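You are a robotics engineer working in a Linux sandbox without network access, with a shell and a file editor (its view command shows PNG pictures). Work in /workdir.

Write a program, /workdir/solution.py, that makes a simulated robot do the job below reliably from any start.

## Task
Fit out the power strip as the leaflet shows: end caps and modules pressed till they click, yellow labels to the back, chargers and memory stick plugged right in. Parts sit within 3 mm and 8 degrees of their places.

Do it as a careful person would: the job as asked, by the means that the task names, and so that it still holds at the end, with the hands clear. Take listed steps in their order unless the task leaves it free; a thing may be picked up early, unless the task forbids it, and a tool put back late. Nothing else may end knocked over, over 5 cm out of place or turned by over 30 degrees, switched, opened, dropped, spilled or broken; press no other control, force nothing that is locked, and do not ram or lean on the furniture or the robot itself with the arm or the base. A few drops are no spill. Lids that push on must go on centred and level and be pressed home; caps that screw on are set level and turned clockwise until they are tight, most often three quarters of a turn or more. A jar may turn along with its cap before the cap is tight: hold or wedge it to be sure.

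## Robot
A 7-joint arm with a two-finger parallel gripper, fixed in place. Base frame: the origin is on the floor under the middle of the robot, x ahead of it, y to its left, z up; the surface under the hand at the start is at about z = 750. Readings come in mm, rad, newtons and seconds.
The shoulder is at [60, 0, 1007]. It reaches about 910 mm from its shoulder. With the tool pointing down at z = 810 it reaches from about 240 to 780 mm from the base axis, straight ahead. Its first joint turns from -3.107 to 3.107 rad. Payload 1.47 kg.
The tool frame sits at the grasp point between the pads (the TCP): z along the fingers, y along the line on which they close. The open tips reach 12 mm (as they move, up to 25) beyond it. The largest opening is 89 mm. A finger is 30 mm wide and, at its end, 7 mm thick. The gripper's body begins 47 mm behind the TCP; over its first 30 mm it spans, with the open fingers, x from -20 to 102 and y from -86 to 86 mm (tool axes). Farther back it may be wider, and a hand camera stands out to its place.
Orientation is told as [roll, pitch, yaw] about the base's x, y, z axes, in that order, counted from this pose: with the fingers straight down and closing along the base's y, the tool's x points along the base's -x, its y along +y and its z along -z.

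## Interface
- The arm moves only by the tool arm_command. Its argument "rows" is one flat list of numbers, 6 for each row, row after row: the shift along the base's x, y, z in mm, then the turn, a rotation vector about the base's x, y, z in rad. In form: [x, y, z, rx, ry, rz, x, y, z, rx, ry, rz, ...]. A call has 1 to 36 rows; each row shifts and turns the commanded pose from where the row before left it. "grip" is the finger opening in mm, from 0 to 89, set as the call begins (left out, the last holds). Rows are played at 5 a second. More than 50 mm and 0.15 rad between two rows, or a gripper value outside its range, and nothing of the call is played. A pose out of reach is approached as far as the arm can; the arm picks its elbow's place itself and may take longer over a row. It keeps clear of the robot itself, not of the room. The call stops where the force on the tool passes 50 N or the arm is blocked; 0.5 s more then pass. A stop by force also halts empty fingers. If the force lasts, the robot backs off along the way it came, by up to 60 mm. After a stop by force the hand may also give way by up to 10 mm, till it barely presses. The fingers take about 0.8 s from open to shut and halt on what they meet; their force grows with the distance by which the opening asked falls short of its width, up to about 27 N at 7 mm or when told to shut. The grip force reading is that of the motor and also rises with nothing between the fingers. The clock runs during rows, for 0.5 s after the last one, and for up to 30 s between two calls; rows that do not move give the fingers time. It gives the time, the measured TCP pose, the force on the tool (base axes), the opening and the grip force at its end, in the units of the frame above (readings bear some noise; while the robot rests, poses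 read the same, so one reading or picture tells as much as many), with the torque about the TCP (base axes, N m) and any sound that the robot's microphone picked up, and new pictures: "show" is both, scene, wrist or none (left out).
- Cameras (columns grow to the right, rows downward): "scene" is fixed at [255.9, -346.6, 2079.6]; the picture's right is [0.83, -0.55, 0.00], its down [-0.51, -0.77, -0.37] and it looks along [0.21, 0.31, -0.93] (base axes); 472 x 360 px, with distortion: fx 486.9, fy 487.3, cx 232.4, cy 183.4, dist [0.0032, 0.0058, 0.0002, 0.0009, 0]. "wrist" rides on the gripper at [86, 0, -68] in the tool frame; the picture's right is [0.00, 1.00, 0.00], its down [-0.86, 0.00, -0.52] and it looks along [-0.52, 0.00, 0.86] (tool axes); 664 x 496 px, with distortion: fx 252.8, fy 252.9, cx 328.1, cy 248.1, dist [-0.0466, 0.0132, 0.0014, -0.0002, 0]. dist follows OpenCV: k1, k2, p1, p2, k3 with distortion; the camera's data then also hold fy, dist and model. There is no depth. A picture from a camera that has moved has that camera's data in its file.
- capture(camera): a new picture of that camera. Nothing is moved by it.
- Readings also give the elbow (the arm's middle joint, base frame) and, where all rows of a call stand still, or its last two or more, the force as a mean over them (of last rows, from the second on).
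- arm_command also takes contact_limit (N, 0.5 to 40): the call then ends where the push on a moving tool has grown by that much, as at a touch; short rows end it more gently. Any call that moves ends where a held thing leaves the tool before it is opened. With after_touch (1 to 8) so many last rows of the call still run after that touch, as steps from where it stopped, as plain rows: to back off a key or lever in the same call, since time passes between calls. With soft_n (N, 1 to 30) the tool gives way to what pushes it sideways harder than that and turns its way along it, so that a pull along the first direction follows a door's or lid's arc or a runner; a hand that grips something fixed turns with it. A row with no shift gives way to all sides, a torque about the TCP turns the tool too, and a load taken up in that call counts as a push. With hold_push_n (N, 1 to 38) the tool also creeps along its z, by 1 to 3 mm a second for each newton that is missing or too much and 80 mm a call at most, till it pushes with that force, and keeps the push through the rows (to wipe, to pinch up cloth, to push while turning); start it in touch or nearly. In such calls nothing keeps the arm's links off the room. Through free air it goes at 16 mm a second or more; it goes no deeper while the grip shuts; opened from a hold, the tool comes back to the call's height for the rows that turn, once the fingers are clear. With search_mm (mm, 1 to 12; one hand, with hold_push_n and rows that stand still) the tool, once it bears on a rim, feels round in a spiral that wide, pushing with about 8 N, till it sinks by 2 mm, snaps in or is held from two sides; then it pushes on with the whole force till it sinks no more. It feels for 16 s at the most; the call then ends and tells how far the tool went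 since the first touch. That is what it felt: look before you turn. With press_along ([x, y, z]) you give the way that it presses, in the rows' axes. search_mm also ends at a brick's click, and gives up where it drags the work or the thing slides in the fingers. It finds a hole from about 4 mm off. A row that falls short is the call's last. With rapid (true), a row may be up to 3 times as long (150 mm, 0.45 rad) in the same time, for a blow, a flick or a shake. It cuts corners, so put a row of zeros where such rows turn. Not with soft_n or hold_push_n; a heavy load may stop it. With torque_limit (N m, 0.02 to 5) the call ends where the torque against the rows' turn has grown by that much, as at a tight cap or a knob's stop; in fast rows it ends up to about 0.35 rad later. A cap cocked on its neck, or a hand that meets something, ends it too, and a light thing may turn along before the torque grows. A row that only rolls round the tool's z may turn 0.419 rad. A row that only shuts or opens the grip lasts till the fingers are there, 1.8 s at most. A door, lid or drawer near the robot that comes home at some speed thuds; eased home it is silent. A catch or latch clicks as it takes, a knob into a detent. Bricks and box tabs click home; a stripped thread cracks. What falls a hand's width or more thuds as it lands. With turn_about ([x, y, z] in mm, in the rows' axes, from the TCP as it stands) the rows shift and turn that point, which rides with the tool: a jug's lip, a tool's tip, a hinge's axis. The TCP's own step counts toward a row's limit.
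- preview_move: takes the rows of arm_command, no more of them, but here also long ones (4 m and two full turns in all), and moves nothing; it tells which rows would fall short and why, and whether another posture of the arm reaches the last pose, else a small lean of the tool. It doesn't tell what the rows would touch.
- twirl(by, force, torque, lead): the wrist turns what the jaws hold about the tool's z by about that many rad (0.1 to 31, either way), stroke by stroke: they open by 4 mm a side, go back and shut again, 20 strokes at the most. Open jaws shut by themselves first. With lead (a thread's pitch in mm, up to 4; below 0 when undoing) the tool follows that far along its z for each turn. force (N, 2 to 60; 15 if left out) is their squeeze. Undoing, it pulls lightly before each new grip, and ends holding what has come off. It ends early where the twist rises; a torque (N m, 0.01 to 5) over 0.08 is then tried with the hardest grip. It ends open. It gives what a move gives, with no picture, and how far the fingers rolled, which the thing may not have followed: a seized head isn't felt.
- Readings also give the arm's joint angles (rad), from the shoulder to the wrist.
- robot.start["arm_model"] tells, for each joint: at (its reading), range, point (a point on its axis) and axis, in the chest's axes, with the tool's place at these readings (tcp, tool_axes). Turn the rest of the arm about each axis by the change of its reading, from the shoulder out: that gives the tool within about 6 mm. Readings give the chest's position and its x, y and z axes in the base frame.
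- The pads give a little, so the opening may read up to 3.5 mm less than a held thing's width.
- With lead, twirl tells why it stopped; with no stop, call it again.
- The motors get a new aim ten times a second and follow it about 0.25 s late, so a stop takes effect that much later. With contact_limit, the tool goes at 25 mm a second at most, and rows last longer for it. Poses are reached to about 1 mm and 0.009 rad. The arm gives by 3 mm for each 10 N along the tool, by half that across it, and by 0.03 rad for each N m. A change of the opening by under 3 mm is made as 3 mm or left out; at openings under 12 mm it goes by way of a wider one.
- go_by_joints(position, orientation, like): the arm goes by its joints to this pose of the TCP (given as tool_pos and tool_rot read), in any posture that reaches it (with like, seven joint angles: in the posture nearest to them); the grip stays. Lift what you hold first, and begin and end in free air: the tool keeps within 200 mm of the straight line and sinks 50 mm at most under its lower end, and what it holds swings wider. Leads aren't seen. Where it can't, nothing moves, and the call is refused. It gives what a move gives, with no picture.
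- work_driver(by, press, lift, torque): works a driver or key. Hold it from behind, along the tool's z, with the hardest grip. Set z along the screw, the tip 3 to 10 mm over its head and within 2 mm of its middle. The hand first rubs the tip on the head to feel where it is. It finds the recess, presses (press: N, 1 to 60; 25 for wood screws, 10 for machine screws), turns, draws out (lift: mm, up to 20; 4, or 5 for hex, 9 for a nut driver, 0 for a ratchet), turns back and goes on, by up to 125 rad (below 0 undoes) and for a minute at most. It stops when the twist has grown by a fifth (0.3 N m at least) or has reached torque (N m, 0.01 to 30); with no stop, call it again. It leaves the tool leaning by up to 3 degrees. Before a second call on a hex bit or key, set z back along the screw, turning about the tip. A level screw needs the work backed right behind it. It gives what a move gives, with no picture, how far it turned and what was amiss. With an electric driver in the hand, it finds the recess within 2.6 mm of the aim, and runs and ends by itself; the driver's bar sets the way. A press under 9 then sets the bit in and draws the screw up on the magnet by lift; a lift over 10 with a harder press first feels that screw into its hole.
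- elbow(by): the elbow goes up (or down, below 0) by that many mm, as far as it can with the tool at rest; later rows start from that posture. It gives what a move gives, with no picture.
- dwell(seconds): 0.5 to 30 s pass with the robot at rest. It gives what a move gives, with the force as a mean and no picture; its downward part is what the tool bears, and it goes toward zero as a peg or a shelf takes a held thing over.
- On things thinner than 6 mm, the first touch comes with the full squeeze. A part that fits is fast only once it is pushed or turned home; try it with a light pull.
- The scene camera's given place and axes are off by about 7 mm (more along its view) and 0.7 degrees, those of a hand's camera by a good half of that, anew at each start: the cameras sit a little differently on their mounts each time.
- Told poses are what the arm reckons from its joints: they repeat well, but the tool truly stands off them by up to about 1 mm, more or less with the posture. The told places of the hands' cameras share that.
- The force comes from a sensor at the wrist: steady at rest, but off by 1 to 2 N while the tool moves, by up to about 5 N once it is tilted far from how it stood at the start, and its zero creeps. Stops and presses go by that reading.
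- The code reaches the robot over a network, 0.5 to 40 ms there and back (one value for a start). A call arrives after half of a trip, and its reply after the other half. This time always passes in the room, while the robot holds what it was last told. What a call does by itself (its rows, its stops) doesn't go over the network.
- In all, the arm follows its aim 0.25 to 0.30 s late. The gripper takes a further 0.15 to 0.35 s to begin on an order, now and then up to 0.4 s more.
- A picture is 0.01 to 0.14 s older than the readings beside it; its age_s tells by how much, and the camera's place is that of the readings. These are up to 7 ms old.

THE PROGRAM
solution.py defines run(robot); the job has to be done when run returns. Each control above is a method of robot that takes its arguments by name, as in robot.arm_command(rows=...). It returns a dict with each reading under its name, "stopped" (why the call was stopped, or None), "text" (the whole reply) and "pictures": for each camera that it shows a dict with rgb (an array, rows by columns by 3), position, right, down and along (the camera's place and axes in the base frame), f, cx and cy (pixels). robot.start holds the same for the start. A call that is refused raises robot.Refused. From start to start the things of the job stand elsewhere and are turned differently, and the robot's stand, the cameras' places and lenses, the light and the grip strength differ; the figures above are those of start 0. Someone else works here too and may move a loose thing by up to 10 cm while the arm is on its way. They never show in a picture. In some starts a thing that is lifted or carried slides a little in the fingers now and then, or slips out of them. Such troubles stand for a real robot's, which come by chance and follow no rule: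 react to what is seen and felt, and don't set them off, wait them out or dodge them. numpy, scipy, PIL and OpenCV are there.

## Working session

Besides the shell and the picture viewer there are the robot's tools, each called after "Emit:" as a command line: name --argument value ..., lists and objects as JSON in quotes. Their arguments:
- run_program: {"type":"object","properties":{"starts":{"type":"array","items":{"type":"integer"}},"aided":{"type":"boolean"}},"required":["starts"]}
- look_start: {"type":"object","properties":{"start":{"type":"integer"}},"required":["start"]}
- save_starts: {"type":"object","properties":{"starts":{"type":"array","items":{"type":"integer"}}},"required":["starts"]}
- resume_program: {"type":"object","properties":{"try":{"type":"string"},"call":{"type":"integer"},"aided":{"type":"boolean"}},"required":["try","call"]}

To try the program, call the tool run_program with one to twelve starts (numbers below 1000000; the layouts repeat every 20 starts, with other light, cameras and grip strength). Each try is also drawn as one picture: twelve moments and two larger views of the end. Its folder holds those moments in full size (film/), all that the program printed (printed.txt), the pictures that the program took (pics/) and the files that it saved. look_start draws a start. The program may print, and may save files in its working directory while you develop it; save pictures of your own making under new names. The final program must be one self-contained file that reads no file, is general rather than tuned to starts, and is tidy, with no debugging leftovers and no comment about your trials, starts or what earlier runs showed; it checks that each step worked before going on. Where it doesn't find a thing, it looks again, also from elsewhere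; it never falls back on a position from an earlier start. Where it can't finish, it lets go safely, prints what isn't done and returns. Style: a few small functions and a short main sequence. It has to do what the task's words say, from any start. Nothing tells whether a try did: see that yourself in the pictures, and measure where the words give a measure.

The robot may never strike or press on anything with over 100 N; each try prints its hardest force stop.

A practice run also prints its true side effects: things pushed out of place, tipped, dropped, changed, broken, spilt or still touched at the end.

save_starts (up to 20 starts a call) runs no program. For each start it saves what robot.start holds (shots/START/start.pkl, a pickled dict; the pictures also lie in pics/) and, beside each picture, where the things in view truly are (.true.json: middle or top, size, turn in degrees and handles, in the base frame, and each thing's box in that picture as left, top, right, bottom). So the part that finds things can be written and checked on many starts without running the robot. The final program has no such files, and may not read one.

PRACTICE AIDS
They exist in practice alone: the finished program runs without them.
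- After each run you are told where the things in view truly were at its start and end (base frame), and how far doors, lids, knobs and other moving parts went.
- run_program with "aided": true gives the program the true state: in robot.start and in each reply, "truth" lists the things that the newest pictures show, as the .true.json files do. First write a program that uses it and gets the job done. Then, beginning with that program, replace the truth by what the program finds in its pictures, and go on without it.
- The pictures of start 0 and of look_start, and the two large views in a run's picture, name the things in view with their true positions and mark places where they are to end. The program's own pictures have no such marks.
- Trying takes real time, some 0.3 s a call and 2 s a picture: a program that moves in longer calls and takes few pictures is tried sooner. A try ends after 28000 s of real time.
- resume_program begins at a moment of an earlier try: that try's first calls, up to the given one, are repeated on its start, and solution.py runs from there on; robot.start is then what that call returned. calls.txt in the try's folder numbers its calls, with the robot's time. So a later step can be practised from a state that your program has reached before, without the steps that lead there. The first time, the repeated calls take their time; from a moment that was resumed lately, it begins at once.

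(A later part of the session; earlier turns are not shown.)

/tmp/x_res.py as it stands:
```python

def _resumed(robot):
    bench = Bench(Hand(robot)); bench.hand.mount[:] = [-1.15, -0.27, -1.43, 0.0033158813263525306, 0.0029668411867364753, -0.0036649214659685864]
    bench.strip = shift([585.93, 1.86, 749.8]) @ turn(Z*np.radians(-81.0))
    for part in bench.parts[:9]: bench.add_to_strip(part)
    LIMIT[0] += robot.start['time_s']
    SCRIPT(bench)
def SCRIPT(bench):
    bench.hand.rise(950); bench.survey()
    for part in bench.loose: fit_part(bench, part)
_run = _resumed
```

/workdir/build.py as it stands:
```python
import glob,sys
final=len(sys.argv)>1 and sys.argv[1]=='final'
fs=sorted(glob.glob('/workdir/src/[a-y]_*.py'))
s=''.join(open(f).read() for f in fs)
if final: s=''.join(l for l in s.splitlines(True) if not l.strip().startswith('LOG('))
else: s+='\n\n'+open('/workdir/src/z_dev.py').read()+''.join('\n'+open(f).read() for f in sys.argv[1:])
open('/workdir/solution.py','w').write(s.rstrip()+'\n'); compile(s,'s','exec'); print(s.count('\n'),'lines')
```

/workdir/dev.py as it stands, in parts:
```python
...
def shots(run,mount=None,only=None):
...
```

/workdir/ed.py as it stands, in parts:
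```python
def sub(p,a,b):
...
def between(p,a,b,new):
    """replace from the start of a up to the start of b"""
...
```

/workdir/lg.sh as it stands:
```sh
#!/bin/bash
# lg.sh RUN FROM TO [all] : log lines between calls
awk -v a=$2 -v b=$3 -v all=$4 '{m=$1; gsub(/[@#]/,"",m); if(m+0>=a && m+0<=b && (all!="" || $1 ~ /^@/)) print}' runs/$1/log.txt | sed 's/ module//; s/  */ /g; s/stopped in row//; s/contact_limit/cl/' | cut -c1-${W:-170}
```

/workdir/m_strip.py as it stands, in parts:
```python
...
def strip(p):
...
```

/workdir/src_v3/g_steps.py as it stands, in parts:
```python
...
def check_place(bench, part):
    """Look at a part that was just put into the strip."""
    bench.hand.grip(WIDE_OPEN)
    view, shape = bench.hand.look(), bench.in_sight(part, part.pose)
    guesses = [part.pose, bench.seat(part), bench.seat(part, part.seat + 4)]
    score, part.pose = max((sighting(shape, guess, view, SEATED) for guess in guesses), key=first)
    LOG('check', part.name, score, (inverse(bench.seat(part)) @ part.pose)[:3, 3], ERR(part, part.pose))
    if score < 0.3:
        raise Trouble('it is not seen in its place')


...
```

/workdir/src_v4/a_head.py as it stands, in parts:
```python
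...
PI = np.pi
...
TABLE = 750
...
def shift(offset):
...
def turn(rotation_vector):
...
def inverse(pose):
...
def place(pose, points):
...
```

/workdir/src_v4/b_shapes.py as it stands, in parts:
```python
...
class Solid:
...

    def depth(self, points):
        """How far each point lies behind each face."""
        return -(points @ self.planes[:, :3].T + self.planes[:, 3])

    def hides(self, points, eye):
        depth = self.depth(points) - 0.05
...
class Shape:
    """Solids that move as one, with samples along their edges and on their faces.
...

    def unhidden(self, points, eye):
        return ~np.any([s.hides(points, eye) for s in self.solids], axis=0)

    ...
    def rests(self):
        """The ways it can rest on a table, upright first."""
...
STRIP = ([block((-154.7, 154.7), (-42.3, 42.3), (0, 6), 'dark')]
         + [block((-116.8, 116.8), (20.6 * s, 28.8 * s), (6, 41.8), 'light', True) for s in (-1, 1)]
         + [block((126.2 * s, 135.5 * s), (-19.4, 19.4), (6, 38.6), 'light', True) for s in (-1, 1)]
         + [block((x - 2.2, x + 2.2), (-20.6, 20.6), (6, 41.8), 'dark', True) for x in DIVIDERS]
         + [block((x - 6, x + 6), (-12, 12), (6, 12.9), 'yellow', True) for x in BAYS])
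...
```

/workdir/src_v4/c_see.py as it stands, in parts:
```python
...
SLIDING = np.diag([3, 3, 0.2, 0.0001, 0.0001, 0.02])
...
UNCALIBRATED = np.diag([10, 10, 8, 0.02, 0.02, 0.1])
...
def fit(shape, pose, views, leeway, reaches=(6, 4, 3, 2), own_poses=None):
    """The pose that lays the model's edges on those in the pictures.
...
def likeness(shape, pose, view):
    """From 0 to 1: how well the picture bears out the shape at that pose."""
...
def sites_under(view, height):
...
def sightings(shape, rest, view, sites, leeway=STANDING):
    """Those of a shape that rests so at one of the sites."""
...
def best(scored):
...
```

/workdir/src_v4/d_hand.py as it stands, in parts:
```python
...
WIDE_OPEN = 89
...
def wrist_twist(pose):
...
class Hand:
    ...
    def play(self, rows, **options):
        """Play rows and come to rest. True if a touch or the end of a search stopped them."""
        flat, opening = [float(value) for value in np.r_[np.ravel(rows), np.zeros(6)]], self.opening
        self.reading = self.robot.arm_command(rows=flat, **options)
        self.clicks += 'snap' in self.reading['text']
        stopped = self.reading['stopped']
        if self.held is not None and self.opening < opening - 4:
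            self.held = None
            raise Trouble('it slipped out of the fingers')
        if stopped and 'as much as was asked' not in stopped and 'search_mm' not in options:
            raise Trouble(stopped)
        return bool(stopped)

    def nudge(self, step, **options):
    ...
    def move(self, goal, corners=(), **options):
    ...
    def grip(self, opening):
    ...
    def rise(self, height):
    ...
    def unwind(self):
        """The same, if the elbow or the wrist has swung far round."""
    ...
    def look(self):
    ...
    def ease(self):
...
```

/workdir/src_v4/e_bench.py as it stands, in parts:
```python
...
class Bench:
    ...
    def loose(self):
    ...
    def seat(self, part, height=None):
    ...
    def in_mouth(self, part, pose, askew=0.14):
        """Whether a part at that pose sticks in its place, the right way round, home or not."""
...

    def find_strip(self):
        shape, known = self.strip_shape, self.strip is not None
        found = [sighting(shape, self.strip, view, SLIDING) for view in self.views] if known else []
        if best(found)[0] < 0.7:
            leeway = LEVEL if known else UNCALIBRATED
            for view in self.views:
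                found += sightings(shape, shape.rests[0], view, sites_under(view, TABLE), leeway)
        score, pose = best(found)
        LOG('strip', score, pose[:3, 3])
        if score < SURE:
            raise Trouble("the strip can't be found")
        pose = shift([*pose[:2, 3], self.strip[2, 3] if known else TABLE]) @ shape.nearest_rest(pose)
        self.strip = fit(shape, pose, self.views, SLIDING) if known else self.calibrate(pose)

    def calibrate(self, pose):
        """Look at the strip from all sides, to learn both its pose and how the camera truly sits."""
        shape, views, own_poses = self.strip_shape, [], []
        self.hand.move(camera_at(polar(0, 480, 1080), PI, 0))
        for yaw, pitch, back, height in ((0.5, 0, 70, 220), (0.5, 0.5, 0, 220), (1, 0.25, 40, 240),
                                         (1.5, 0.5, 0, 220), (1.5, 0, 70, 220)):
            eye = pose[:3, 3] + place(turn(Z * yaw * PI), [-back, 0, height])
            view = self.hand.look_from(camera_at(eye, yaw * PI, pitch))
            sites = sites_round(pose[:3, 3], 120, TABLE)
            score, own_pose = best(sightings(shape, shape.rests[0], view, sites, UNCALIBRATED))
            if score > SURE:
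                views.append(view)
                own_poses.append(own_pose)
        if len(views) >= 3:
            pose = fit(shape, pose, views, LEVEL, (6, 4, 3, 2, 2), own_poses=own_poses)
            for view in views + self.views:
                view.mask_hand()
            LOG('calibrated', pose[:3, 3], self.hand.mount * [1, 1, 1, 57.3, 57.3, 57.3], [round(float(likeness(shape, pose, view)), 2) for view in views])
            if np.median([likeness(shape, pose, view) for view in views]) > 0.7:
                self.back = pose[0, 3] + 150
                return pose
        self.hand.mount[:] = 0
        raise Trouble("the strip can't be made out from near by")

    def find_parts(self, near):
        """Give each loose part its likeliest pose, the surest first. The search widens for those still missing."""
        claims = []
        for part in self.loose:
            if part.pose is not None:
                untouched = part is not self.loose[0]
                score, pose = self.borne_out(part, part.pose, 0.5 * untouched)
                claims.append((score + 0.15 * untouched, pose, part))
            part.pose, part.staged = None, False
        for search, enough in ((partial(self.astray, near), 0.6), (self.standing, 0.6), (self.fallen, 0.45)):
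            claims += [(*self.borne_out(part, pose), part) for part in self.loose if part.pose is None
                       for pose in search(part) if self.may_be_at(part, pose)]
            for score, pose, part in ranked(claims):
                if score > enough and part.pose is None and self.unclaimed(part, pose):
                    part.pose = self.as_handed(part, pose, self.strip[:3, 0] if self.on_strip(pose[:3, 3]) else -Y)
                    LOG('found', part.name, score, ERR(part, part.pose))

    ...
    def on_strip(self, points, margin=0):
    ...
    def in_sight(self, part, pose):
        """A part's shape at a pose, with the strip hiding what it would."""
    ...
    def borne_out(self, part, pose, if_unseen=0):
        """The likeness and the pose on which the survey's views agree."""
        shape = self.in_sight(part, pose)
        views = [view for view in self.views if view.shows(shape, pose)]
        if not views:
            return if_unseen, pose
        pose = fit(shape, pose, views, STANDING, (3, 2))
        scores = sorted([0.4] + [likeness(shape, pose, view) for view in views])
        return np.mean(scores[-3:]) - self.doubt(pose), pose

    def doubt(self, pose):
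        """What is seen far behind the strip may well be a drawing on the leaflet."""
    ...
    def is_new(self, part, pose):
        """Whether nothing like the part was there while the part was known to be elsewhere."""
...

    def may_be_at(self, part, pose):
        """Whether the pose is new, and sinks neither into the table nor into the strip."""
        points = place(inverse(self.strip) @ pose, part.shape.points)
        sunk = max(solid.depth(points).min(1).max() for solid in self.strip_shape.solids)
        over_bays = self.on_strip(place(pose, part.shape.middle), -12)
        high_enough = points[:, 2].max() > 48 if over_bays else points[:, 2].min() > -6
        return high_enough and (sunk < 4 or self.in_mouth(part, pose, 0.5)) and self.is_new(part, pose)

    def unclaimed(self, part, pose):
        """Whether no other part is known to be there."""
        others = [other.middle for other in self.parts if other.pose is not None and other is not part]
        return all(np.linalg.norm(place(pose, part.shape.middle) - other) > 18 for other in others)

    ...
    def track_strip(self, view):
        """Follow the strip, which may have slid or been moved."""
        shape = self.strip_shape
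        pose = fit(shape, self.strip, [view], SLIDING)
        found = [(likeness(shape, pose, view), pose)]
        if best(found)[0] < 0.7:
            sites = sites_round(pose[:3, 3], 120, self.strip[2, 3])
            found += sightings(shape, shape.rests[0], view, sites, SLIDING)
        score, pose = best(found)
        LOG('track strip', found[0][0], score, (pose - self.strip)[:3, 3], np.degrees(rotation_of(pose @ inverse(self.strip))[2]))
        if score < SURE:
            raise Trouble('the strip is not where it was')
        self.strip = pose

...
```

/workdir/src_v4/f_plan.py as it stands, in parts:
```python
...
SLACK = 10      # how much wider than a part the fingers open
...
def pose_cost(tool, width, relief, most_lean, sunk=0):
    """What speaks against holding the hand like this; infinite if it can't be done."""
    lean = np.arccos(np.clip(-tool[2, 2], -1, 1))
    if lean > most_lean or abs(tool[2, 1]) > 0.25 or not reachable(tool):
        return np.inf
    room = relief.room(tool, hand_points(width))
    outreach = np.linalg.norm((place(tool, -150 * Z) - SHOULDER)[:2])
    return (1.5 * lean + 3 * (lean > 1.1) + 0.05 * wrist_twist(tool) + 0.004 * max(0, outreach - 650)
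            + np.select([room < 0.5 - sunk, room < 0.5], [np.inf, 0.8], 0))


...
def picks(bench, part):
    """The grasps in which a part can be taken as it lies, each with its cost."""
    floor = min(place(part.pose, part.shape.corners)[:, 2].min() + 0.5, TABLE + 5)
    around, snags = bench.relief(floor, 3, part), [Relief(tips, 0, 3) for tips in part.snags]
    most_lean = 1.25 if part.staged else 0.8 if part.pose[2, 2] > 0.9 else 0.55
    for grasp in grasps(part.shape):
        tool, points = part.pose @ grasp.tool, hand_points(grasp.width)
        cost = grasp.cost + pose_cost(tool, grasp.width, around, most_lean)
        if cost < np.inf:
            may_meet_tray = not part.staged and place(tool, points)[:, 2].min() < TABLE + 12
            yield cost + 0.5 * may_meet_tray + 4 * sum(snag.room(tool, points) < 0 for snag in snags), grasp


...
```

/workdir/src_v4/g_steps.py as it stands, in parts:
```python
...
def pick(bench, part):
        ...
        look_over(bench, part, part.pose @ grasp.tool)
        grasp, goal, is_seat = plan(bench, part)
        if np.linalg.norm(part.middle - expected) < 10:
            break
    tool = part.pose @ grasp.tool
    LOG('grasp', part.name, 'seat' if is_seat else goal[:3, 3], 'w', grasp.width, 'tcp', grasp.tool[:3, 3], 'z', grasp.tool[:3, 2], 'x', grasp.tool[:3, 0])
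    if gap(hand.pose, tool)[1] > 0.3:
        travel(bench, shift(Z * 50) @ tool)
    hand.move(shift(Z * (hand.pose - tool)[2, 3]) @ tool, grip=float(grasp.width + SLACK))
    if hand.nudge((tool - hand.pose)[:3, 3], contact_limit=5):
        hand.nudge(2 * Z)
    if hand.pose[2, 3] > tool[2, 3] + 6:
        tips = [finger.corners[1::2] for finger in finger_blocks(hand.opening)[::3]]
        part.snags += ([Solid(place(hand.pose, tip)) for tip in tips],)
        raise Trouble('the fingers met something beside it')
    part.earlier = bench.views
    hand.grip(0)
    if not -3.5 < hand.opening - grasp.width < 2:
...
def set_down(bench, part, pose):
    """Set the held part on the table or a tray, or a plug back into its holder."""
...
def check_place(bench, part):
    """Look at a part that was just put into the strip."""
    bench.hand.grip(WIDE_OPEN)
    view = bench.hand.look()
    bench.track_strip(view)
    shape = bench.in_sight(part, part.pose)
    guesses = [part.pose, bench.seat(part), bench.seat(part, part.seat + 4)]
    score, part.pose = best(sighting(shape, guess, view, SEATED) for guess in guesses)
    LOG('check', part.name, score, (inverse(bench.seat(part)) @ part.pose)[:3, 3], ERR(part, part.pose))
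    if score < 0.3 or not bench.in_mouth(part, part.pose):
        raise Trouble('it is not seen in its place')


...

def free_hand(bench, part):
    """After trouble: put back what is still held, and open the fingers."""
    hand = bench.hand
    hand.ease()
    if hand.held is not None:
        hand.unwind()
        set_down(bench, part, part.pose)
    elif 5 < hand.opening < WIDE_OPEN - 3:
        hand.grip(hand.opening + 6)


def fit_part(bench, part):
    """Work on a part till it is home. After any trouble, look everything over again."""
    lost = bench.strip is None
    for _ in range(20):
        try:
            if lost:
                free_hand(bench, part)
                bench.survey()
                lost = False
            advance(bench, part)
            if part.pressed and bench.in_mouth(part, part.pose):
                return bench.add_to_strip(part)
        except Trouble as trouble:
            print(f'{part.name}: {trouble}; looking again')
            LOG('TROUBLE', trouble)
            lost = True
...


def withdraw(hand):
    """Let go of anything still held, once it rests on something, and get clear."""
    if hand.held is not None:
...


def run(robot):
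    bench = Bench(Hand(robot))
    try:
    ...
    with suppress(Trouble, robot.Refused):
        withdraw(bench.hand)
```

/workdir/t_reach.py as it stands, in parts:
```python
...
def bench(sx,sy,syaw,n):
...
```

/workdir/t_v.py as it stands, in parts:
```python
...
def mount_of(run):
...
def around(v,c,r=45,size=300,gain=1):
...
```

```bash
cd /workdir && export OMP_NUM_THREADS=1 OPENBLAS_NUM_THREADS=1 && python build.py && cat dev.py && cat > t_126.py <<'E'
from t_v import *
run='runs/018_start126'
V=shots(run,mount_of(run),[132,134,136,151,153,155,170,172,174])
ims=[around(v,[522,158,805],60,330) for v in V]
for v in V: print(v.n,[ (t['centre'],t['tilt'],t['yaw']) for t in v.truth if 'white socket' in t['name']])
cv2.imwrite('v/j126.png',np.vstack([np.hstack(ims[i:i+3]) for i in (0,3,6)]))
E
python t_126.py
```

```text
1361 lines
import numpy as np, pickle, glob, os, cv2, sys, time
np.set_printoptions(suppress=True,precision=2,linewidth=170,legacy="1.25")
src=''.join(open(f).read() for f in sorted(glob.glob('/workdir/src/[a-y]_*.py')))
exec(compile(src,'src','exec'))
STARTS=[20,21,22,24,25,28,29,31,32,35,36,38]
def raw(run,n): return pickle.load(open(f'{run}/{n}.pkl','rb'))
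def mkview(run,n,mount):
    d=raw(run,n); v=View(d['pictures']['wrist'],d['last'],mount); v.truth=d.get('truth'); v.name=n; return v
def tpose(t):
    """pose from truth; lying ones assume roll about local y"""
    H=t['size'][2]; T=shift(t['centre'])@turn(Z*np.radians(t['yaw']))
    if t['tilt']>45: T=T@turn(Y*np.radians(t['tilt']))
    return T@shift([0,0,-H/2])
def yaw(T): return np.degrees(np.arctan2(-T[0,1],T[1,1]))
def crop(v,shape,T,size=300,pad=14,masked=False):
    uv=v.project(place(T,shape.corners)); c=(uv.min(0)+uv.max(0))/2; r=(uv.max(0)-uv.min(0)).max()/2+pad; s=size/2/r
    M=np.array([[s,0,size/2-s*c[0]],[0,s,size/2-s*c[1]]])
    im=cv2.warpAffine((np.clip(v.image*.8,0,1)**.6*255).astype(np.uint8)[:,:,::-1].copy(),M,(size,size),flags=cv2.INTER_CUBIC)
    m=edge_matches(shape,T,v,2)
    if m:
        for a in v.project(place(T,m[0])): cv2.circle(im,tuple((a*s+M[:,2]).round().astype(int).tolist()),1,(0,0,255),-1)
    return im
def sheet(ims,out,cols=5):
    ims=list(ims)
    while len(ims)%cols: ims.append(ims[0]*0)
    cv2.imwrite(out,np.vstack([np.hstack(ims[i:i+cols]) for i in range(0,len(ims),cols)]))
def diag(v,shape,T,size=600,pad=14,masked=True,aspect=1):
    uv=v.project(place(T,shape.corners)); c=(uv.min(0)+uv.max(0))/2; r=(uv.max(0)-uv.min(0)).max()/2+pad; s=size/2/r
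    M=np.array([[s,0,size/2-s*c[0]],[0,s,size/2*aspect-s*c[1]]])
    im=cv2.warpAffine((np.clip(v.image*.8,0,1)**.6*255).astype(np.uint8)[:,:,::-1].copy(),M,(size,int(size*aspect)),flags=cv2.INTER_CUBIC)
    P=lambda a:tuple((a*s+M[:,2]).round().astype(int).tolist())
    m=edge_matches(shape,T,v,2)
    if m:
        u=v.project(place(T,m[0])); g=ramp(m[3],.01,.04)*ramp(np.linalg.norm(u-m[2],axis=1),1.5,.6)
        for a,q in zip(u,g): cv2.circle(im,P(a),1,(0,255,0) if q>.5 else (0,0,255),-1)
    u=v.project(place(T,shape.spots)); seen=shape.unhidden(shape.spots,place(inverse(T),v.camera()[:3,3])); f=shape.colours.choose(tints(v.image[v.pixel(u)][None],shape.palette))[0]
    for a,q in zip(u[seen],f[seen]):
        if q<.5: cv2.drawMarker(im,P(a),(255,128,0),cv2.MARKER_TILTED_CROSS,5)
    return im
def shots(run,mount=None,only=None):
    mount=np.zeros(6) if mount is None else mount; out=[]
    D=pickle.load(open(f'{run}/shots.pkl','rb')); F=sorted(glob.glob(f'{run}/pics/*_wrist.png'),key=lambda f:int(os.path.basename(f).split('_')[0]))[-len(D):]
    for d,f in zip(D,F):
        if only is not None and d['n'] not in only: continue
        p=dict(d['pic']); p['rgb']=cv2.imread(f)[:,:,::-1]
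        v=View(p,d['last'],mount); v.truth=d['truth']; v.n=d['n']; out.append(v)
    return out
def LOG(*a): print(*a)
def plain(v,s=1): return cv2.resize((np.clip(v.image*.8,0,1)**.6*255).astype(np.uint8)[::-1,::-1,::-1],None,fx=s,fy=s,interpolation=cv2.INTER_AREA if s<1 else cv2.INTER_CUBIC)
def ERR(part,pose): return ''
class FakeHand:
    def __init__(s,m): s.mount=m
132 [([522.0, 158.0, 810.0], 48, -137.0)]
134 [([522.0, 158.0, 810.0], 48, -137.0)]
136 [([522.0, 158.0, 810.0], 48, -137.0)]
151 [([522.0, 158.0, 810.0], 48, -137.0)]
153 [([522.0, 158.0, 810.0], 48, -137.0)]
155 [([522.0, 158.0, 810.0], 48, -137.0)]
170 [([522.0, 158.0, 810.0], 48, -137.0)]
172 [([522.0, 158.0, 810.0], 48, -137.0)]
174 [([522.0, 158.0, 810.0], 48, -137.0)]
```

View /workdir/v/j126.png

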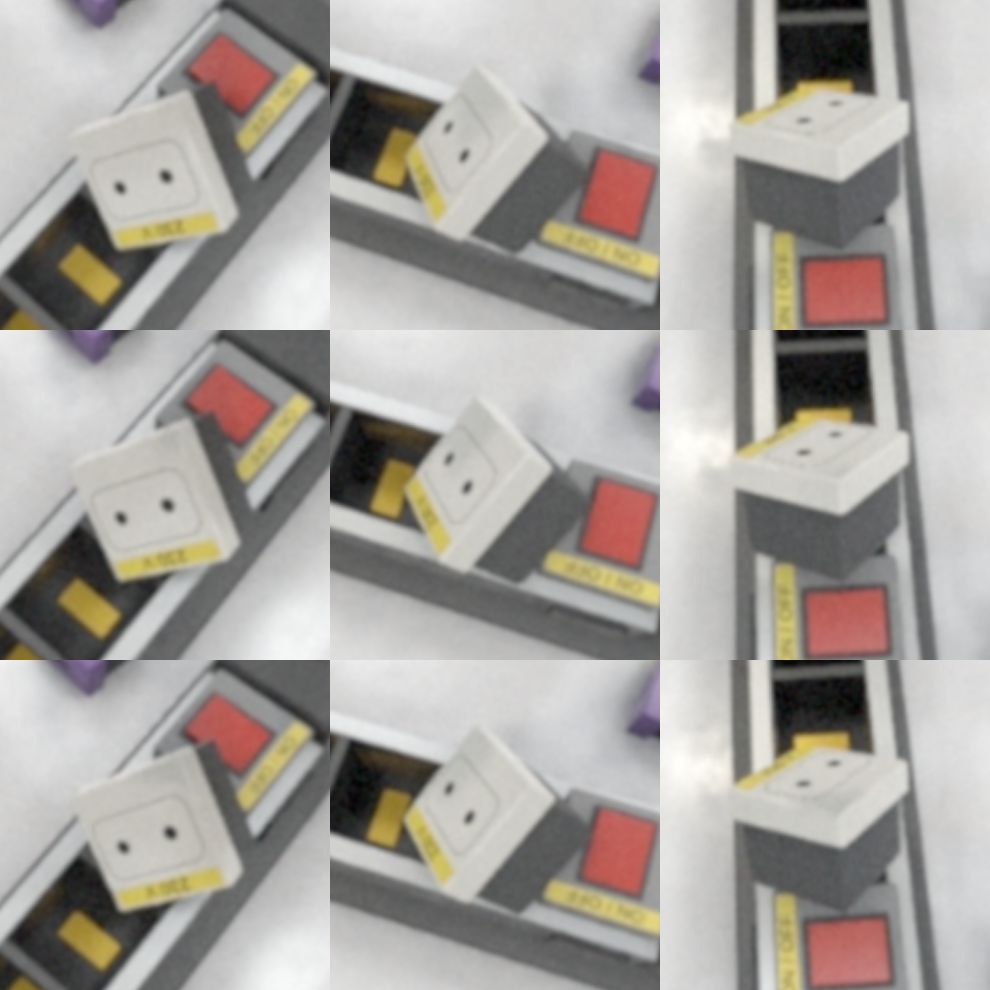

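```bash
cd /workdir && export OMP_NUM_THREADS=1 OPENBLAS_NUM_THREADS=1 && cat > e1.py <<'E'
from ed import *
# 1
sub('g_steps.py',"    view = bench.hand.look()\n    bench.track_strip(view)\n    shape = bench.in_sight(part, part.pose)\n","    view, shape = bench.hand.look(), bench.in_sight(part, part.pose)\n")
# 2
sub('e_bench.py',"""                found += sightings(shape, shape.rests[0], view, sites_under(view, TABLE), leeway)
""","""                found += self.strip_sightings(view, sites_under(view, TABLE), leeway)
""")
sub('e_bench.py',"""            found += sightings(shape, shape.rests[0], view, sites, SLIDING)
""","""            found += self.strip_sightings(view, sites, SLIDING)
""")
sub('e_bench.py',"best(sightings(shape, shape.rests[0], view, sites, UNCALIBRATED))","best(self.strip_sightings(view, sites, UNCALIBRATED))")
sub('e_bench.py',"    def find_strip(self):\n",'''    def strip_sightings(self, view, sites, leeway):
        """Its two ends come to look alike, so once it is known, it is only sought the same way round."""
        found = sightings(self.strip_shape, self.strip_shape.rests[0], view, sites, leeway)
        return [(score, pose) for score, pose in found if self.strip is None or pose[:3, 0] @ self.strip[:3, 0] > 0]

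    def find_strip(self):
''')
# 3
sub('e_bench.py',"""        return np.mean(scores[-3:]) - self.doubt(pose), pose
""","""        return np.mean(scores[-3:]) - self.doubt(pose) + 0.08 * self.in_mouth(part, pose), pose
""")
sub('e_bench.py',"""                untouched = part is not self.loose[0]
                score, pose = self.borne_out(part, part.pose, 0.5 * untouched)
                claims.append((score + 0.15 * untouched, pose, part))
""","""                settled = part.pressed or part is not self.loose[0]
                score, pose = self.borne_out(part, self.seat(part) if part.pressed else part.pose, 0.5 * settled)
                claims.append((score + 0.15 * settled, pose, part))
""")
# 4
sub('d_hand.py',"""        stopped = self.reading['stopped']
        if self.held is not None and self.opening < opening - 4:
""","""        stopped = self.reading['stopped'] or ''
        if self.held is not None and (self.opening < opening - 4 or 'left the tool' in stopped):
""")
between('g_steps.py','def free_hand(','def fit_part(','''def release(hand):
    """Lower what is still held till it rests on something, and open the fingers."""
    if hand.held is not None:
        hand.held = None
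        hand.nudge(Z * (TABLE - hand.pose[2, 3]), contact_limit=3)
    if 5 < hand.opening < WIDE_OPEN - 3:
        hand.grip(hand.opening + 6)


def free_hand(bench, part):
    """After trouble, put back what is still held."""
    hand = bench.hand
    hand.ease()
    if hand.held is not None:
        with suppress(Trouble):
            hand.unwind()
            return set_down(bench, part, part.pose)
    release(hand)


''')
between('g_steps.py','def withdraw(','def run(','')
sub('g_steps.py',"        withdraw(bench.hand)","        release(bench.hand)\n        bench.hand.rise(1000)")
# 5
sub('f_plan.py',"lean > most_lean or abs(tool[2, 1]) > 0.25 or not","lean > most_lean or not")
sub('f_plan.py',"    most_lean = 1.25 if part.staged else 0.8 if part.pose[2, 2] > 0.9 else 0.55\n","    most_lean = 1.25 if part.staged else 0.8\n")
sub('f_plan.py',"return (1.5 * lean + 3 * (lean > 1.1)","return (1.5 * lean + 3 * (lean > 1.1) + 2 * abs(tool[2, 1])")
sub('g_steps.py',"    hand.move(shift(Z * (hand.pose - tool)[2, 3]) @ tool, grip=float(grasp.width + SLACK))\n","""    along_pads = Z - tool[2, 1] * tool[:3, 1]
    hand.move(shift(along_pads * (hand.pose - tool)[2, 3] / along_pads[2]) @ tool, grip=float(grasp.width + SLACK))
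""")
E
python e1.py && grep -n "1.5 \* lean" -A2 src/f_plan.py && cat > t_flip.py <<'E'
from t_v import *
S=Shape(STRIP,5)
for run in sorted(glob.glob('runs/018_*'))+sorted(glob.glob('runs/016_*'))[:6]:
    l=[l for l in open(f'{run}/log.txt') if 'calibrated' in l][0]; n=int(l.split()[0][1:])
    p=np.array(re.findall(r'\[([^\]]*)\]',l)[0].split(),float)
    V=shots(run,mount_of(run),range(n+1))
    t=[t for v in V for t in v.truth if 'strip' in t['name']][0]
    T=fit(S,shift(p)@turn(Z*np.radians(t['yaw'])),V[-5:],SLIDING)
    F=fit(S,T@turn(Z*PI),V[-5:],SLIDING)
    print(run,t['yaw'],np.array([likeness(S,T,v) for v in V]),np.array([likeness(S,F,v) for v in V]))
E
python t_flip.py
```

```text
67:    return (1.5 * lean + 3 * (lean > 1.1) + 2 * abs(tool[2, 1]) + 0.05 * wrist_twist(tool) + 0.004 * max(0, outreach - 650)
68-            + np.select([room < 0.5 - sunk, room < 0.5], [np.inf, 0.8], 0))
69-
runs/018_start120 -81.0 [0.26 0.4  0.9  0.41 0.19 0.93 0.91 0.94 0.95 0.87] [0.16 0.37 0.65 0.2  0.22 0.62 0.59 0.61 0.61 0.53]
runs/018_start121 -90.0 [0.51 0.71 0.88 0.88 0.5  0.97 0.95 0.92 0.95 0.96] [0.38 0.51 0.65 0.7  0.45 0.63 0.61 0.6  0.62 0.6 ]
runs/018_start122 -90.0 [0.94 0.94 0.86 0.82 0.28 0.88 0.9  0.96 0.94 0.97] [0.84 0.69 0.69 0.63 0.26 0.58 0.57 0.62 0.59 0.61]
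runs/018_start123 -90.0 [0.55 0.78 0.79 0.61 0.16 0.97 0.9  0.9  0.87 0.97] [0.51 0.59 0.61 0.55 0.16 0.61 0.59 0.6  0.55 0.63]
runs/018_start125 -90.0 [0.4  0.89 0.5  0.28 0.22 0.97 0.97 0.93 0.95 0.96] [0.3  0.6  0.34 0.23 0.27 0.62 0.62 0.58 0.61 0.61]
runs/018_start126 -90.0 [0.87 0.88 0.77 0.53 0.23 0.96 0.95 0.87 0.96 0.96] [0.89 0.59 0.65 0.53 0.23 0.62 0.63 0.57 0.62 0.62]
runs/018_start127 -90.0 [0.   0.92 0.87 0.83 0.38 0.96 0.98 0.97 0.96 0.89] [0.   0.68 0.69 0.6  0.38 0.66 0.65 0.63 0.62 0.57]
runs/018_start129 -99.0 [0.32 0.32 0.67 0.41 0.26 0.97 0.85 0.92 0.83 0.94] [0.26 0.36 0.54 0.31 0.23 0.63 0.53 0.61 0.52 0.61]
runs/018_start130 -90.0 [0.42 0.89 0.55 0.36 0.46 0.86 0.89 0.89 0.87 0.84] [0.31 0.6  0.39 0.29 0.46 0.55 0.55 0.58 0.54 0.51]
runs/018_start131 101.0 [0.46 0.75 0.89 0.88 0.43 0.98 0.85 0.98 0.91 0.96] [0.41 0.65 0.61 0.87 0.38 0.64 0.59 0.64 0.61 0.65]
runs/018_start134 -90.0 [0.4  0.93 0.92 0.57 0.15 0.97 0.96 0.96 0.94 0.95] [0.27 0.69 0.67 0.4  0.19 0.63 0.65 0.62 0.62 0.62]
runs/018_start136 -90.0 [0.25 0.68 0.92 0.57 0.3  0.96 0.96 0.87 0.88 0.9 ] [0.16 0.59 0.62 0.41 0.21 0.62 0.6  0.57 0.58 0.57]
runs/016_start104 -74.0 [0.1  0.51 0.73 0.35 0.24 0.98 0.97 0.9  0.94 0.98] [0.06 0.61 0.58 0.18 0.21 0.66 0.58 0.58 0.59 0.63]
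runs/016_start108 47.0 [0.49 0.83 0.93 0.57 0.61 0.95 0.96 0.96 0.99 0.96] [0.56 0.63 0.63 0.6  0.62 0.56 0.64 0.67 0.63 0.62]
runs/016_start109 -99.0 [0.25 0.67 0.82 0.55 0.36 0.95 0.97 0.92 0.97 0.96] [0.2  0.65 0.57 0.43 0.37 0.62 0.62 0.6  0.61 0.61]
runs/016_start111 101.0 [0.34 0.64 0.87 0.42 0.19 0.97 0.92 0.94 0.98 0.98] [0.27 0.5  0.57 0.36 0.22 0.63 0.63 0.61 0.62 0.66]
runs/016_start112 -109.0 [0.73 0.97 0.85 0.76 0.69 0.97 0.93 0.93 0.95 0.97] [0.63 0.73 0.66 0.62 0.66 0.64 0.62 0.6  0.65 0.64]
runs/016_start113 -90.0 [0.49 0.72 0.86 0.75 0.2  0.95 0.96 0.88 0.95 0.96] [0.37 0.56 0.59 0.57 0.21 0.61 0.61 0.56 0.59 0.6 ]
```

```bash
cd /workdir && export OMP_NUM_THREADS=1 OPENBLAS_NUM_THREADS=1 && cat > e2.py <<'E'
from ed import *
sub('f_plan.py',"""    return (1.5 * lean + 3 * (lean > 1.1) + 2 * abs(tool[2, 1]) + 0.05 * wrist_twist(tool) + 0.004 * max(0, outreach - 650)
            + np.select([room < 0.5 - sunk, room < 0.5], [np.inf, 0.8], 0))""","""    return (1.5 * lean + 3 * (lean > 1.1) + 2 * abs(tool[2, 1]) + 0.05 * wrist_twist(tool)
            + 0.004 * max(0, outreach - 650) + np.select([room < 0.5 - sunk, room < 0.5], [np.inf, 0.8], 0))""")
sub('e_bench.py',"""        if len(views) >= 3:
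""","""        if len(views) >= 3:
            if np.mean(own_poses, axis=0)[:3, 0] @ pose[:3, 0] < 0:
                pose = pose @ turn(Z * PI)
""")
E
python e2.py && python build.py && cat mkres.py && grep -n "" runs/018_start126/calls.txt | sed -n 112,120p | cut -c1-150
```

```text
1368 lines
"""python mkres.py RUN FITTED [extra code file] : dev build that resumes with FITTED parts in the strip"""
import sys,re,subprocess,numpy as np
run,k=sys.argv[1],int(sys.argv[2])
L=open(f'runs/{run}/log.txt').read().split('\n')
cal=[l for l in L if 'calibrated' in l][0]; g=re.findall(r'\[([^\]]*)\]',cal)
pos=list(map(float,g[0].split())); m=list(np.array(g[1].split(),float)/[1,1,1,57.3,57.3,57.3])
ck=[l for l in L if ' check ' in l and 'module' in l]; yw=float(re.search(r'yaw (\S+) tilt',ck[0])[1])
open('/tmp/x_res.py','w').write(f'''
def _resumed(robot):
    bench = Bench(Hand(robot)); bench.hand.mount[:] = {[float(x) for x in m]}
    bench.strip = shift({pos}) @ turn(Z*np.radians({yw}))
    for part in bench.parts[:{k}]: bench.add_to_strip(part)
    LIMIT[0] += robot.start['time_s']
    SCRIPT(bench)
def SCRIPT(bench):
    bench.hand.rise(950); bench.survey()
    for part in bench.loose: fit_part(bench, part)
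_run = _resumed
''')
subprocess.run(['python','build.py','/tmp/x_res.py',*sys.argv[3:]])
cl=[re.match(r'@(\d+) (.*?) [\d.]+ ',l) for l in L if ' check ' in l]
print([(int(c[1]),c[2][6:]) for c in cl])
112:112 237.6 s arm_command
113:113 238.6 s arm_command
114:114 239.7 s arm_command
115:115 239.7 s capture
116:116 240.8 s arm_command
117:117 242.6 s arm_command
118:118 244.1 s arm_command
119:119 246.3 s go_by_joints
120:120 248.2 s arm_command
```

```bash
cd /workdir && python mkres.py 018_start126 3
```

```text
1380 lines
[(40, 'left end cap'), (57, 'right end cap'), (78, 'switch module')]
```

Emit:
resume_program --try "018_start126" --call 117 --aided true

```text
start 126: the program ran to its end; ended at 704 s after 178 calls; force stops 0; side effects: none; picture: runs/019_start126/film.png
truly, at the start (base frame, mm): power strip middle [520.0, 110.0, 771.0], turned -90.0 degrees; end cap middle [520.0, -131.0, 776.0], turned -99.0 degrees; end cap middle [517.0, -216.0, 776.0], turned -82.0 degrees; switch module middle [585.0, 415.0, 773.0], turned -86.0 degrees; white socket module middle [585.0, 337.0, 773.0], turned -96.0 degrees; orange socket module middle [585.0, 493.0, 773.0], turned -81.0 degrees; usb module middle [500.0, 385.0, 773.0], turned -93.0 degrees; network module middle [500.0, 495.0, 773.0], turned -85.0 degrees; video module middle [422.0, 226.0, 760.0], turned 83.0 degrees; blank module middle [500.0, 440.0, 773.0], turned -88.0 degrees; white charger middle [605.0, -190.0, 791.0], turned -92.0 degrees; black charger middle [608.0, -120.0, 791.0], turned -92.0 degrees; memory stick middle [602.0, -262.0, 791.0], turned -92.0 degrees
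truly, at the end (base frame, mm): power strip middle [520.0, 110.0, 771.0], turned -90.0 degrees; end cap middle [520.0, -21.0, 781.0], turned -90.0 degrees; end cap middle [520.0, 241.0, 781.0], turned -90.0 degrees; switch module middle [520.0, 202.0, 784.0], turned -90.0 degrees; white socket module middle [522.0, 158.0, 810.0], turned -137.0 degrees; orange socket module middle [585.0, 493.0, 773.0], turned -81.0 degrees; usb module middle [500.0, 385.0, 773.0], turned -93.0 degrees; network module middle [500.0, 495.0, 773.0], turned -85.0 degrees; video module middle [422.0, 226.0, 760.0], turned 83.0 degrees; blank module middle [500.0, 440.0, 773.0], turned -88.0 degrees; white charger middle [605.0, -190.0, 791.0], turned -92.0 degrees; black charger middle [608.0, -120.0, 791.0], turned -92.0 degrees; memory stick middle [602.0, -262.0, 791.0], turned -92.0 degrees; parts tray middle [580.0, -189.0, 763.0], turned -92.0 degrees; spray head middle [766.0, -136.0, 884.0], turned -71.0 degrees; spray bottle middle [764.0, -131.0, 850.0], turned -71.0 degrees
truly, parts that move: spray trigger turns from 0 (shut) to 19 (open) degrees: -0 at the start, -0 to -0 on the way, -0 at the end; spray nozzle turns from 0 (shut) to 90 (open) degrees: 0 at the start, 0 to 0 on the way, 0 at the end
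white socket module: the fingers missed it; looking again
white socket module: there is no way to take hold of it; looking again
white socket module: there is no way to take hold of it; looking again
white socket module: there is no way to take hold of it; looking again
white socket module: there is no way to take hold of it; looking again
white socket module: there is no way to take hold of it; looking again
white socket module: there is no way to take hold of it; looking again
white socket module: there is no way to take hold of it; looking again
white socket module: there is no way to take hold of it; looking again
    ^^^^^^^^^^^^^^^^^^^^^^^^^^^^^^^
RuntimeError: dev limit
```

```bash
cd /workdir && W=200 ./lg.sh 019_start126 0 260 | grep -E "white socket|TROUBLE|grasp"; W=200 ./lg.sh 019_start126 18 32 all | grep -v found
```

```text
@20 found white socket 0.79 at [520.9 10. 777.6] yaw -179 tilt 177 ERR [ -1.1 -148. -32.4] dyaw -42.3 ttilt 48
@22 not at its place white socket 0.7 at [520.9 10. 777.6] yaw -179 tilt 177 ERR [ -1.1 -148. -32.4] dyaw -42.3 ttilt 48
@22 close white socket 0.7 at [520.9 11.4 778.2] yaw -180 tilt 177 ERR [ -1.1 -146.6 -31.8] dyaw -42.8 ttilt 48
@22 grasp white socket [ 411.88 -296.28 788.89] w 40 tcp [ 0. -6.16 -20.91] z [-0. 0.17 0.98] x [ 0. -0.98 0.17]
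@26 TROUBLE the fingers missed it
@45 found white socket 0.58 at [521.1 12.9 775.8] yaw 180 tilt 177 ERR [ -0.9 -145.1 -34.2] dyaw -43.1 ttilt 48
@45 TROUBLE there is no way to take hold of it
@64 found white socket 0.6 at [520.7 13.4 774.3] yaw 180 tilt 178 ERR [ -1.3 -144.6 -35.7] dyaw -43.5 ttilt 48
@64 TROUBLE there is no way to take hold of it
@83 found white socket 0.96 at [521.1 13.9 775.5] yaw 180 tilt 178 ERR [ -0.9 -144.1 -34.5] dyaw -43.2 ttilt 48
@83 TROUBLE there is no way to take hold of it
@102 found white socket 0.56 at [521.2 14. 776.1] yaw 179 tilt 178 ERR [ -0.8 -144. -33.9] dyaw -43.6 ttilt 48
@102 TROUBLE there is no way to take hold of it
@121 found white socket 0.67 at [521.2 14.4 776.4] yaw 180 tilt 177 ERR [ -0.8 -143.6 -33.6] dyaw -43.1 ttilt 48
@121 TROUBLE there is no way to take hold of it
@140 found white socket 0.65 at [521.2 13.8 776.3] yaw 180 tilt 178 ERR [ -0.8 -144.2 -33.7] dyaw -43.4 ttilt 48
@140 TROUBLE there is no way to take hold of it
@159 found white socket 0.93 at [521.1 13.3 775.7] yaw 180 tilt 178 ERR [ -0.9 -144.7 -34.3] dyaw -43.1 ttilt 48
@159 TROUBLE there is no way to take hold of it
@178 found white socket 0.6 at [521.1 13.1 775.9] yaw 180 tilt 178 ERR [ -0.9 -144.9 -34.1] dyaw -43.3 ttilt 48
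@178 TROUBLE there is no way to take hold of it
 #19 t268 p[519.2, 150.8, 912.3] r[0.0, 0.253, -1.615] F[0.0, 0.0, 0.2] op 88.7 
@20 strip 0.78 [521.61 110.18 749.84]
 #21 t300 p[519.3, 10.0, 869.1] r[0.028, 0.211, -1.551] F[0.0, -0.1, 0.0] op 88.7 
@22 not at its place white socket 0.7 at [520.9 10. 777.6] yaw -179 tilt 177 ERR [ -1.1 -148. -32.4] dyaw -42.3 ttilt 48
@22 close white socket 0.7 at [520.9 11.4 778.2] yaw -180 tilt 177 ERR [ -1.1 -146.6 -31.8] dyaw -42.8 ttilt 48
@22 grasp white socket [ 411.88 -296.28 788.89] w 40 tcp [ 0. -6.16 -20.91] z [-0. 0.17 0.98] x [ 0. -0.98 0.17]
 #23 t303 p[519.8, 16.8, 869.6] r[0.026, -0.127, -1.571] F[-0.1, 0.0, 0.0] op 88.7 
 #24 t304 p[518.6, 15.7, 869.5] r[0.028, -0.136, -1.571] F[0.0, 0.1, -0.1] op 49.6 {'grip': 50.0} 
 #25 t307 p[519.7, 15.7, 818.6] r[0.026, -0.136, -1.571] F[0.0, 0.0, 0.1] op 49.6 {'cl': 5} 
 #26 t310 p[520.2, 16.2, 818.3] r[0.026, -0.136, -1.571] F[0.0, -0.1, 0.0] op 0.0 {'grip': 0.0} 
@26 TROUBLE the fingers missed it
 #27 t311 p[519.6, 16.4, 1030.8] r[0.028, -0.135, -1.571] F[0.0, 0.0, -0.2] op 0.0 
 #28 t314 p[430.2, 0.3, 1030.2] r[0.002, 0.004, 3.14] F[0.0, 0.0, 0.0] op 0.0 {'position': [430, 0, 1030], 'orientation': [0, 0, 3.141592653589793], 'like': [0, 0, 0, 2, 0, 1.2, 0]} 
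 #29 t316 p[430.3, 0.3, 1030.2] r[0.003, 0.004, 3.14] F[0.0, 0.0, 0.0] op 88.7 {'grip': 89.0} 
 #30 t319 p[418.2, 407.7, 980.7] r[-0.004, 0.443, -2.292] F[0.0, 0.0, -0.1] op 88.7 
 #32 t321 p[535.4, 258.8, 981.4] r[-0.002, 0.456, -2.637] F[0.0, 0.1, -0.1] op 88.7 
```

```bash
cd /workdir && export OMP_NUM_THREADS=1 OPENBLAS_NUM_THREADS=1 && cat > e3.py <<'E'
from ed import *
between('e_bench.py','    def may_be_at(','    def unclaimed(','''    def may_be_at(self, part, pose):
        """Whether the pose is new, and sinks neither into the table nor into the strip."""
        local = inverse(self.strip) @ pose
        points, rims = place(local, part.shape.points), place(inverse(local), self.strip_shape.points)
        sunk = max(self.strip_shape.depth(points), part.shape.depth(rims))
        over_bays = self.on_strip(place(pose, part.shape.middle), -12)
        high_enough = points[:, 2].max() > 48 if over_bays else points[:, 2].min() > -6
        return high_enough and (sunk < 4 or self.in_mouth(part, pose, 0.5)) and self.is_new(part, pose)

''')
sub('b_shapes.py',"    def unhidden(self",'''    def depth(self, points):
        """How far inside it the deepest of these points lies."""
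        return max(solid.depth(points).min(1).max() for solid in self.solids)

    def unhidden(self''')
E
python e3.py && cat t_s2.py && python mkres.py 018_start126 3
```

```text
from t_drop import *
def survey_views(run,n):
    ns=[int(re.match(r'@(\d+)',l)[1]) for l in open(run+'/log.txt') if re.match(r'@\d+ strip ',l)]
    k=min(k for k in ns if k>n); return shots(run,mount_of(run),range(k-15,k+1)),k
def earlier(e):
    ns=[int(re.match(r'@(\d+)',l)[1]) for l in open(e['run']+'/log.txt') if re.match(r'@\d+ strip ',l)]
    n=max(k for k in ns if k<e['n']-6); return shots(e['run'],mount_of(e['run']),range(n-8,n+1))
E=[e for e in events() if '015' in e['run']]
if len(sys.argv)<2:
    for i,e in enumerate(E): print(i,e['run'],e['name'],e['tilt'])
for i in map(int,sys.argv[1:]):
    e=E[i]; b,p,c=setup(e); t0=time.time(); b.views,k=survey_views(e['run'],e['n']); near=b.views[-2].camera()[:3,3]*[1,1,0]+[-60,0,0]
    b.strip=fit(b.strip_shape,b.strip,b.views,SLIDING)
    b.parts=[q for q in b.parts if q in b.fitted or q is p]; p.earlier=earlier(e)
    R=sorted([(*b.borne_out(p,g),b.may_be_at(p,g)) for g in b.astray(near,p)],key=first,reverse=True)
    print(i,p.name,e['tilt'],round(time.time()-t0))
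    for sc,g,ok in R[:6]: print(f"  {sc:.2f} ok {ok} e{np.linalg.norm(place(g,p.shape.middle)-c):.0f} t{np.degrees(np.arccos(np.clip(g[2,2],-1,1))):.0f}",[round(likeness(b.in_sight(p,g),g,v),2) for v in b.views])
    g=min(R,key=lambda r:np.linalg.norm(place(r[1],p.shape.middle)-c))[1]
    print('nearest',np.linalg.norm(place(g,p.shape.middle)-c),[round(likeness(b.in_sight(p,g),g,v),2) for v in b.views])
    sheet([diag(v,b.in_sight(p,g),g,330) for v in b.views if v.shows(p.shape,g)],'v/a.png',3)
    g=[r for r in R if r[2]][0][1]; p.pose=b.as_handed(p,g,b.strip[:3,0]); print((inverse(b.seat(p))@p.pose)[:3,3],b.in_mouth(p,p.pose)); gr,goal,st=plan(b,p); print(gr.width,gr.tool,st)
1385 lines
[(40, 'left end cap'), (57, 'right end cap'), (78, 'switch module')]
```

Emit:
resume_program --try "018_start126" --call 117 --aided true

```text
start 126: the program ran to its end; ended at 842 s after 351 calls; force stops 0; side effects: none; picture: runs/020_start126/film.png
truly, at the start (base frame, mm): power strip middle [520.0, 110.0, 771.0], turned -90.0 degrees; end cap middle [520.0, -131.0, 776.0], turned -99.0 degrees; end cap middle [517.0, -216.0, 776.0], turned -82.0 degrees; switch module middle [585.0, 415.0, 773.0], turned -86.0 degrees; white socket module middle [585.0, 337.0, 773.0], turned -96.0 degrees; orange socket module middle [585.0, 493.0, 773.0], turned -81.0 degrees; usb module middle [500.0, 385.0, 773.0], turned -93.0 degrees; network module middle [500.0, 495.0, 773.0], turned -85.0 degrees; video module middle [422.0, 226.0, 760.0], turned 83.0 degrees; blank module middle [500.0, 440.0, 773.0], turned -88.0 degrees; white charger middle [605.0, -190.0, 791.0], turned -92.0 degrees; black charger middle [608.0, -120.0, 791.0], turned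 -92.0 degrees; memory stick middle [602.0, -262.0, 791.0], turned -92.0 degrees
truly, at the end (base frame, mm): power strip middle [520.0, 110.0, 771.0], turned -90.0 degrees; end cap middle [520.0, -21.0, 781.0], turned -90.0 degrees; end cap middle [520.0, 241.0, 781.0], turned -90.0 degrees; switch module middle [520.0, 202.0, 784.0], turned -90.0 degrees; white socket module middle [520.0, 157.0, 784.0], turned -90.0 degrees; orange socket module middle [520.0, 111.0, 784.0], turned -90.0 degrees; usb module middle [520.0, 76.0, 783.0], turned -90.0 degrees; network module middle [520.0, 53.0, 784.0], turned -90.0 degrees; video module middle [520.0, 29.0, 784.0], turned -90.0 degrees; blank module middle [520.0, 6.0, 783.0], turned -90.0 degrees; white charger middle [520.0, 156.0, 819.0], turned -90.0 degrees; black charger middle [520.0, 111.0, 819.0], turned -90.0 degrees; memory stick middle [520.0, 76.0, 818.0], turned -90.0 degrees; leaflet middle [790.0, 177.0, 883.0], turned -91.0 degrees; parts tray middle [580.0, -189.0, 763.0], turned -92.0 degrees; spray bottle middle [764.0, -131.0, 850.0], turned -71.0 degrees
truly, parts that move: spray trigger turns from 0 (shut) to 19 (open) degrees: -0 at the start, -0 to -0 on the way, -0 at the end; spray nozzle turns from 0 (shut) to 90 (open) degrees: 0 at the start, 0 to 0 on the way, 0 at the end
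white socket module: it can't be found; looking again
white socket module: it can't be found; looking again
```

```bash
cd /workdir && python build.py
```

```text
1373 lines
```

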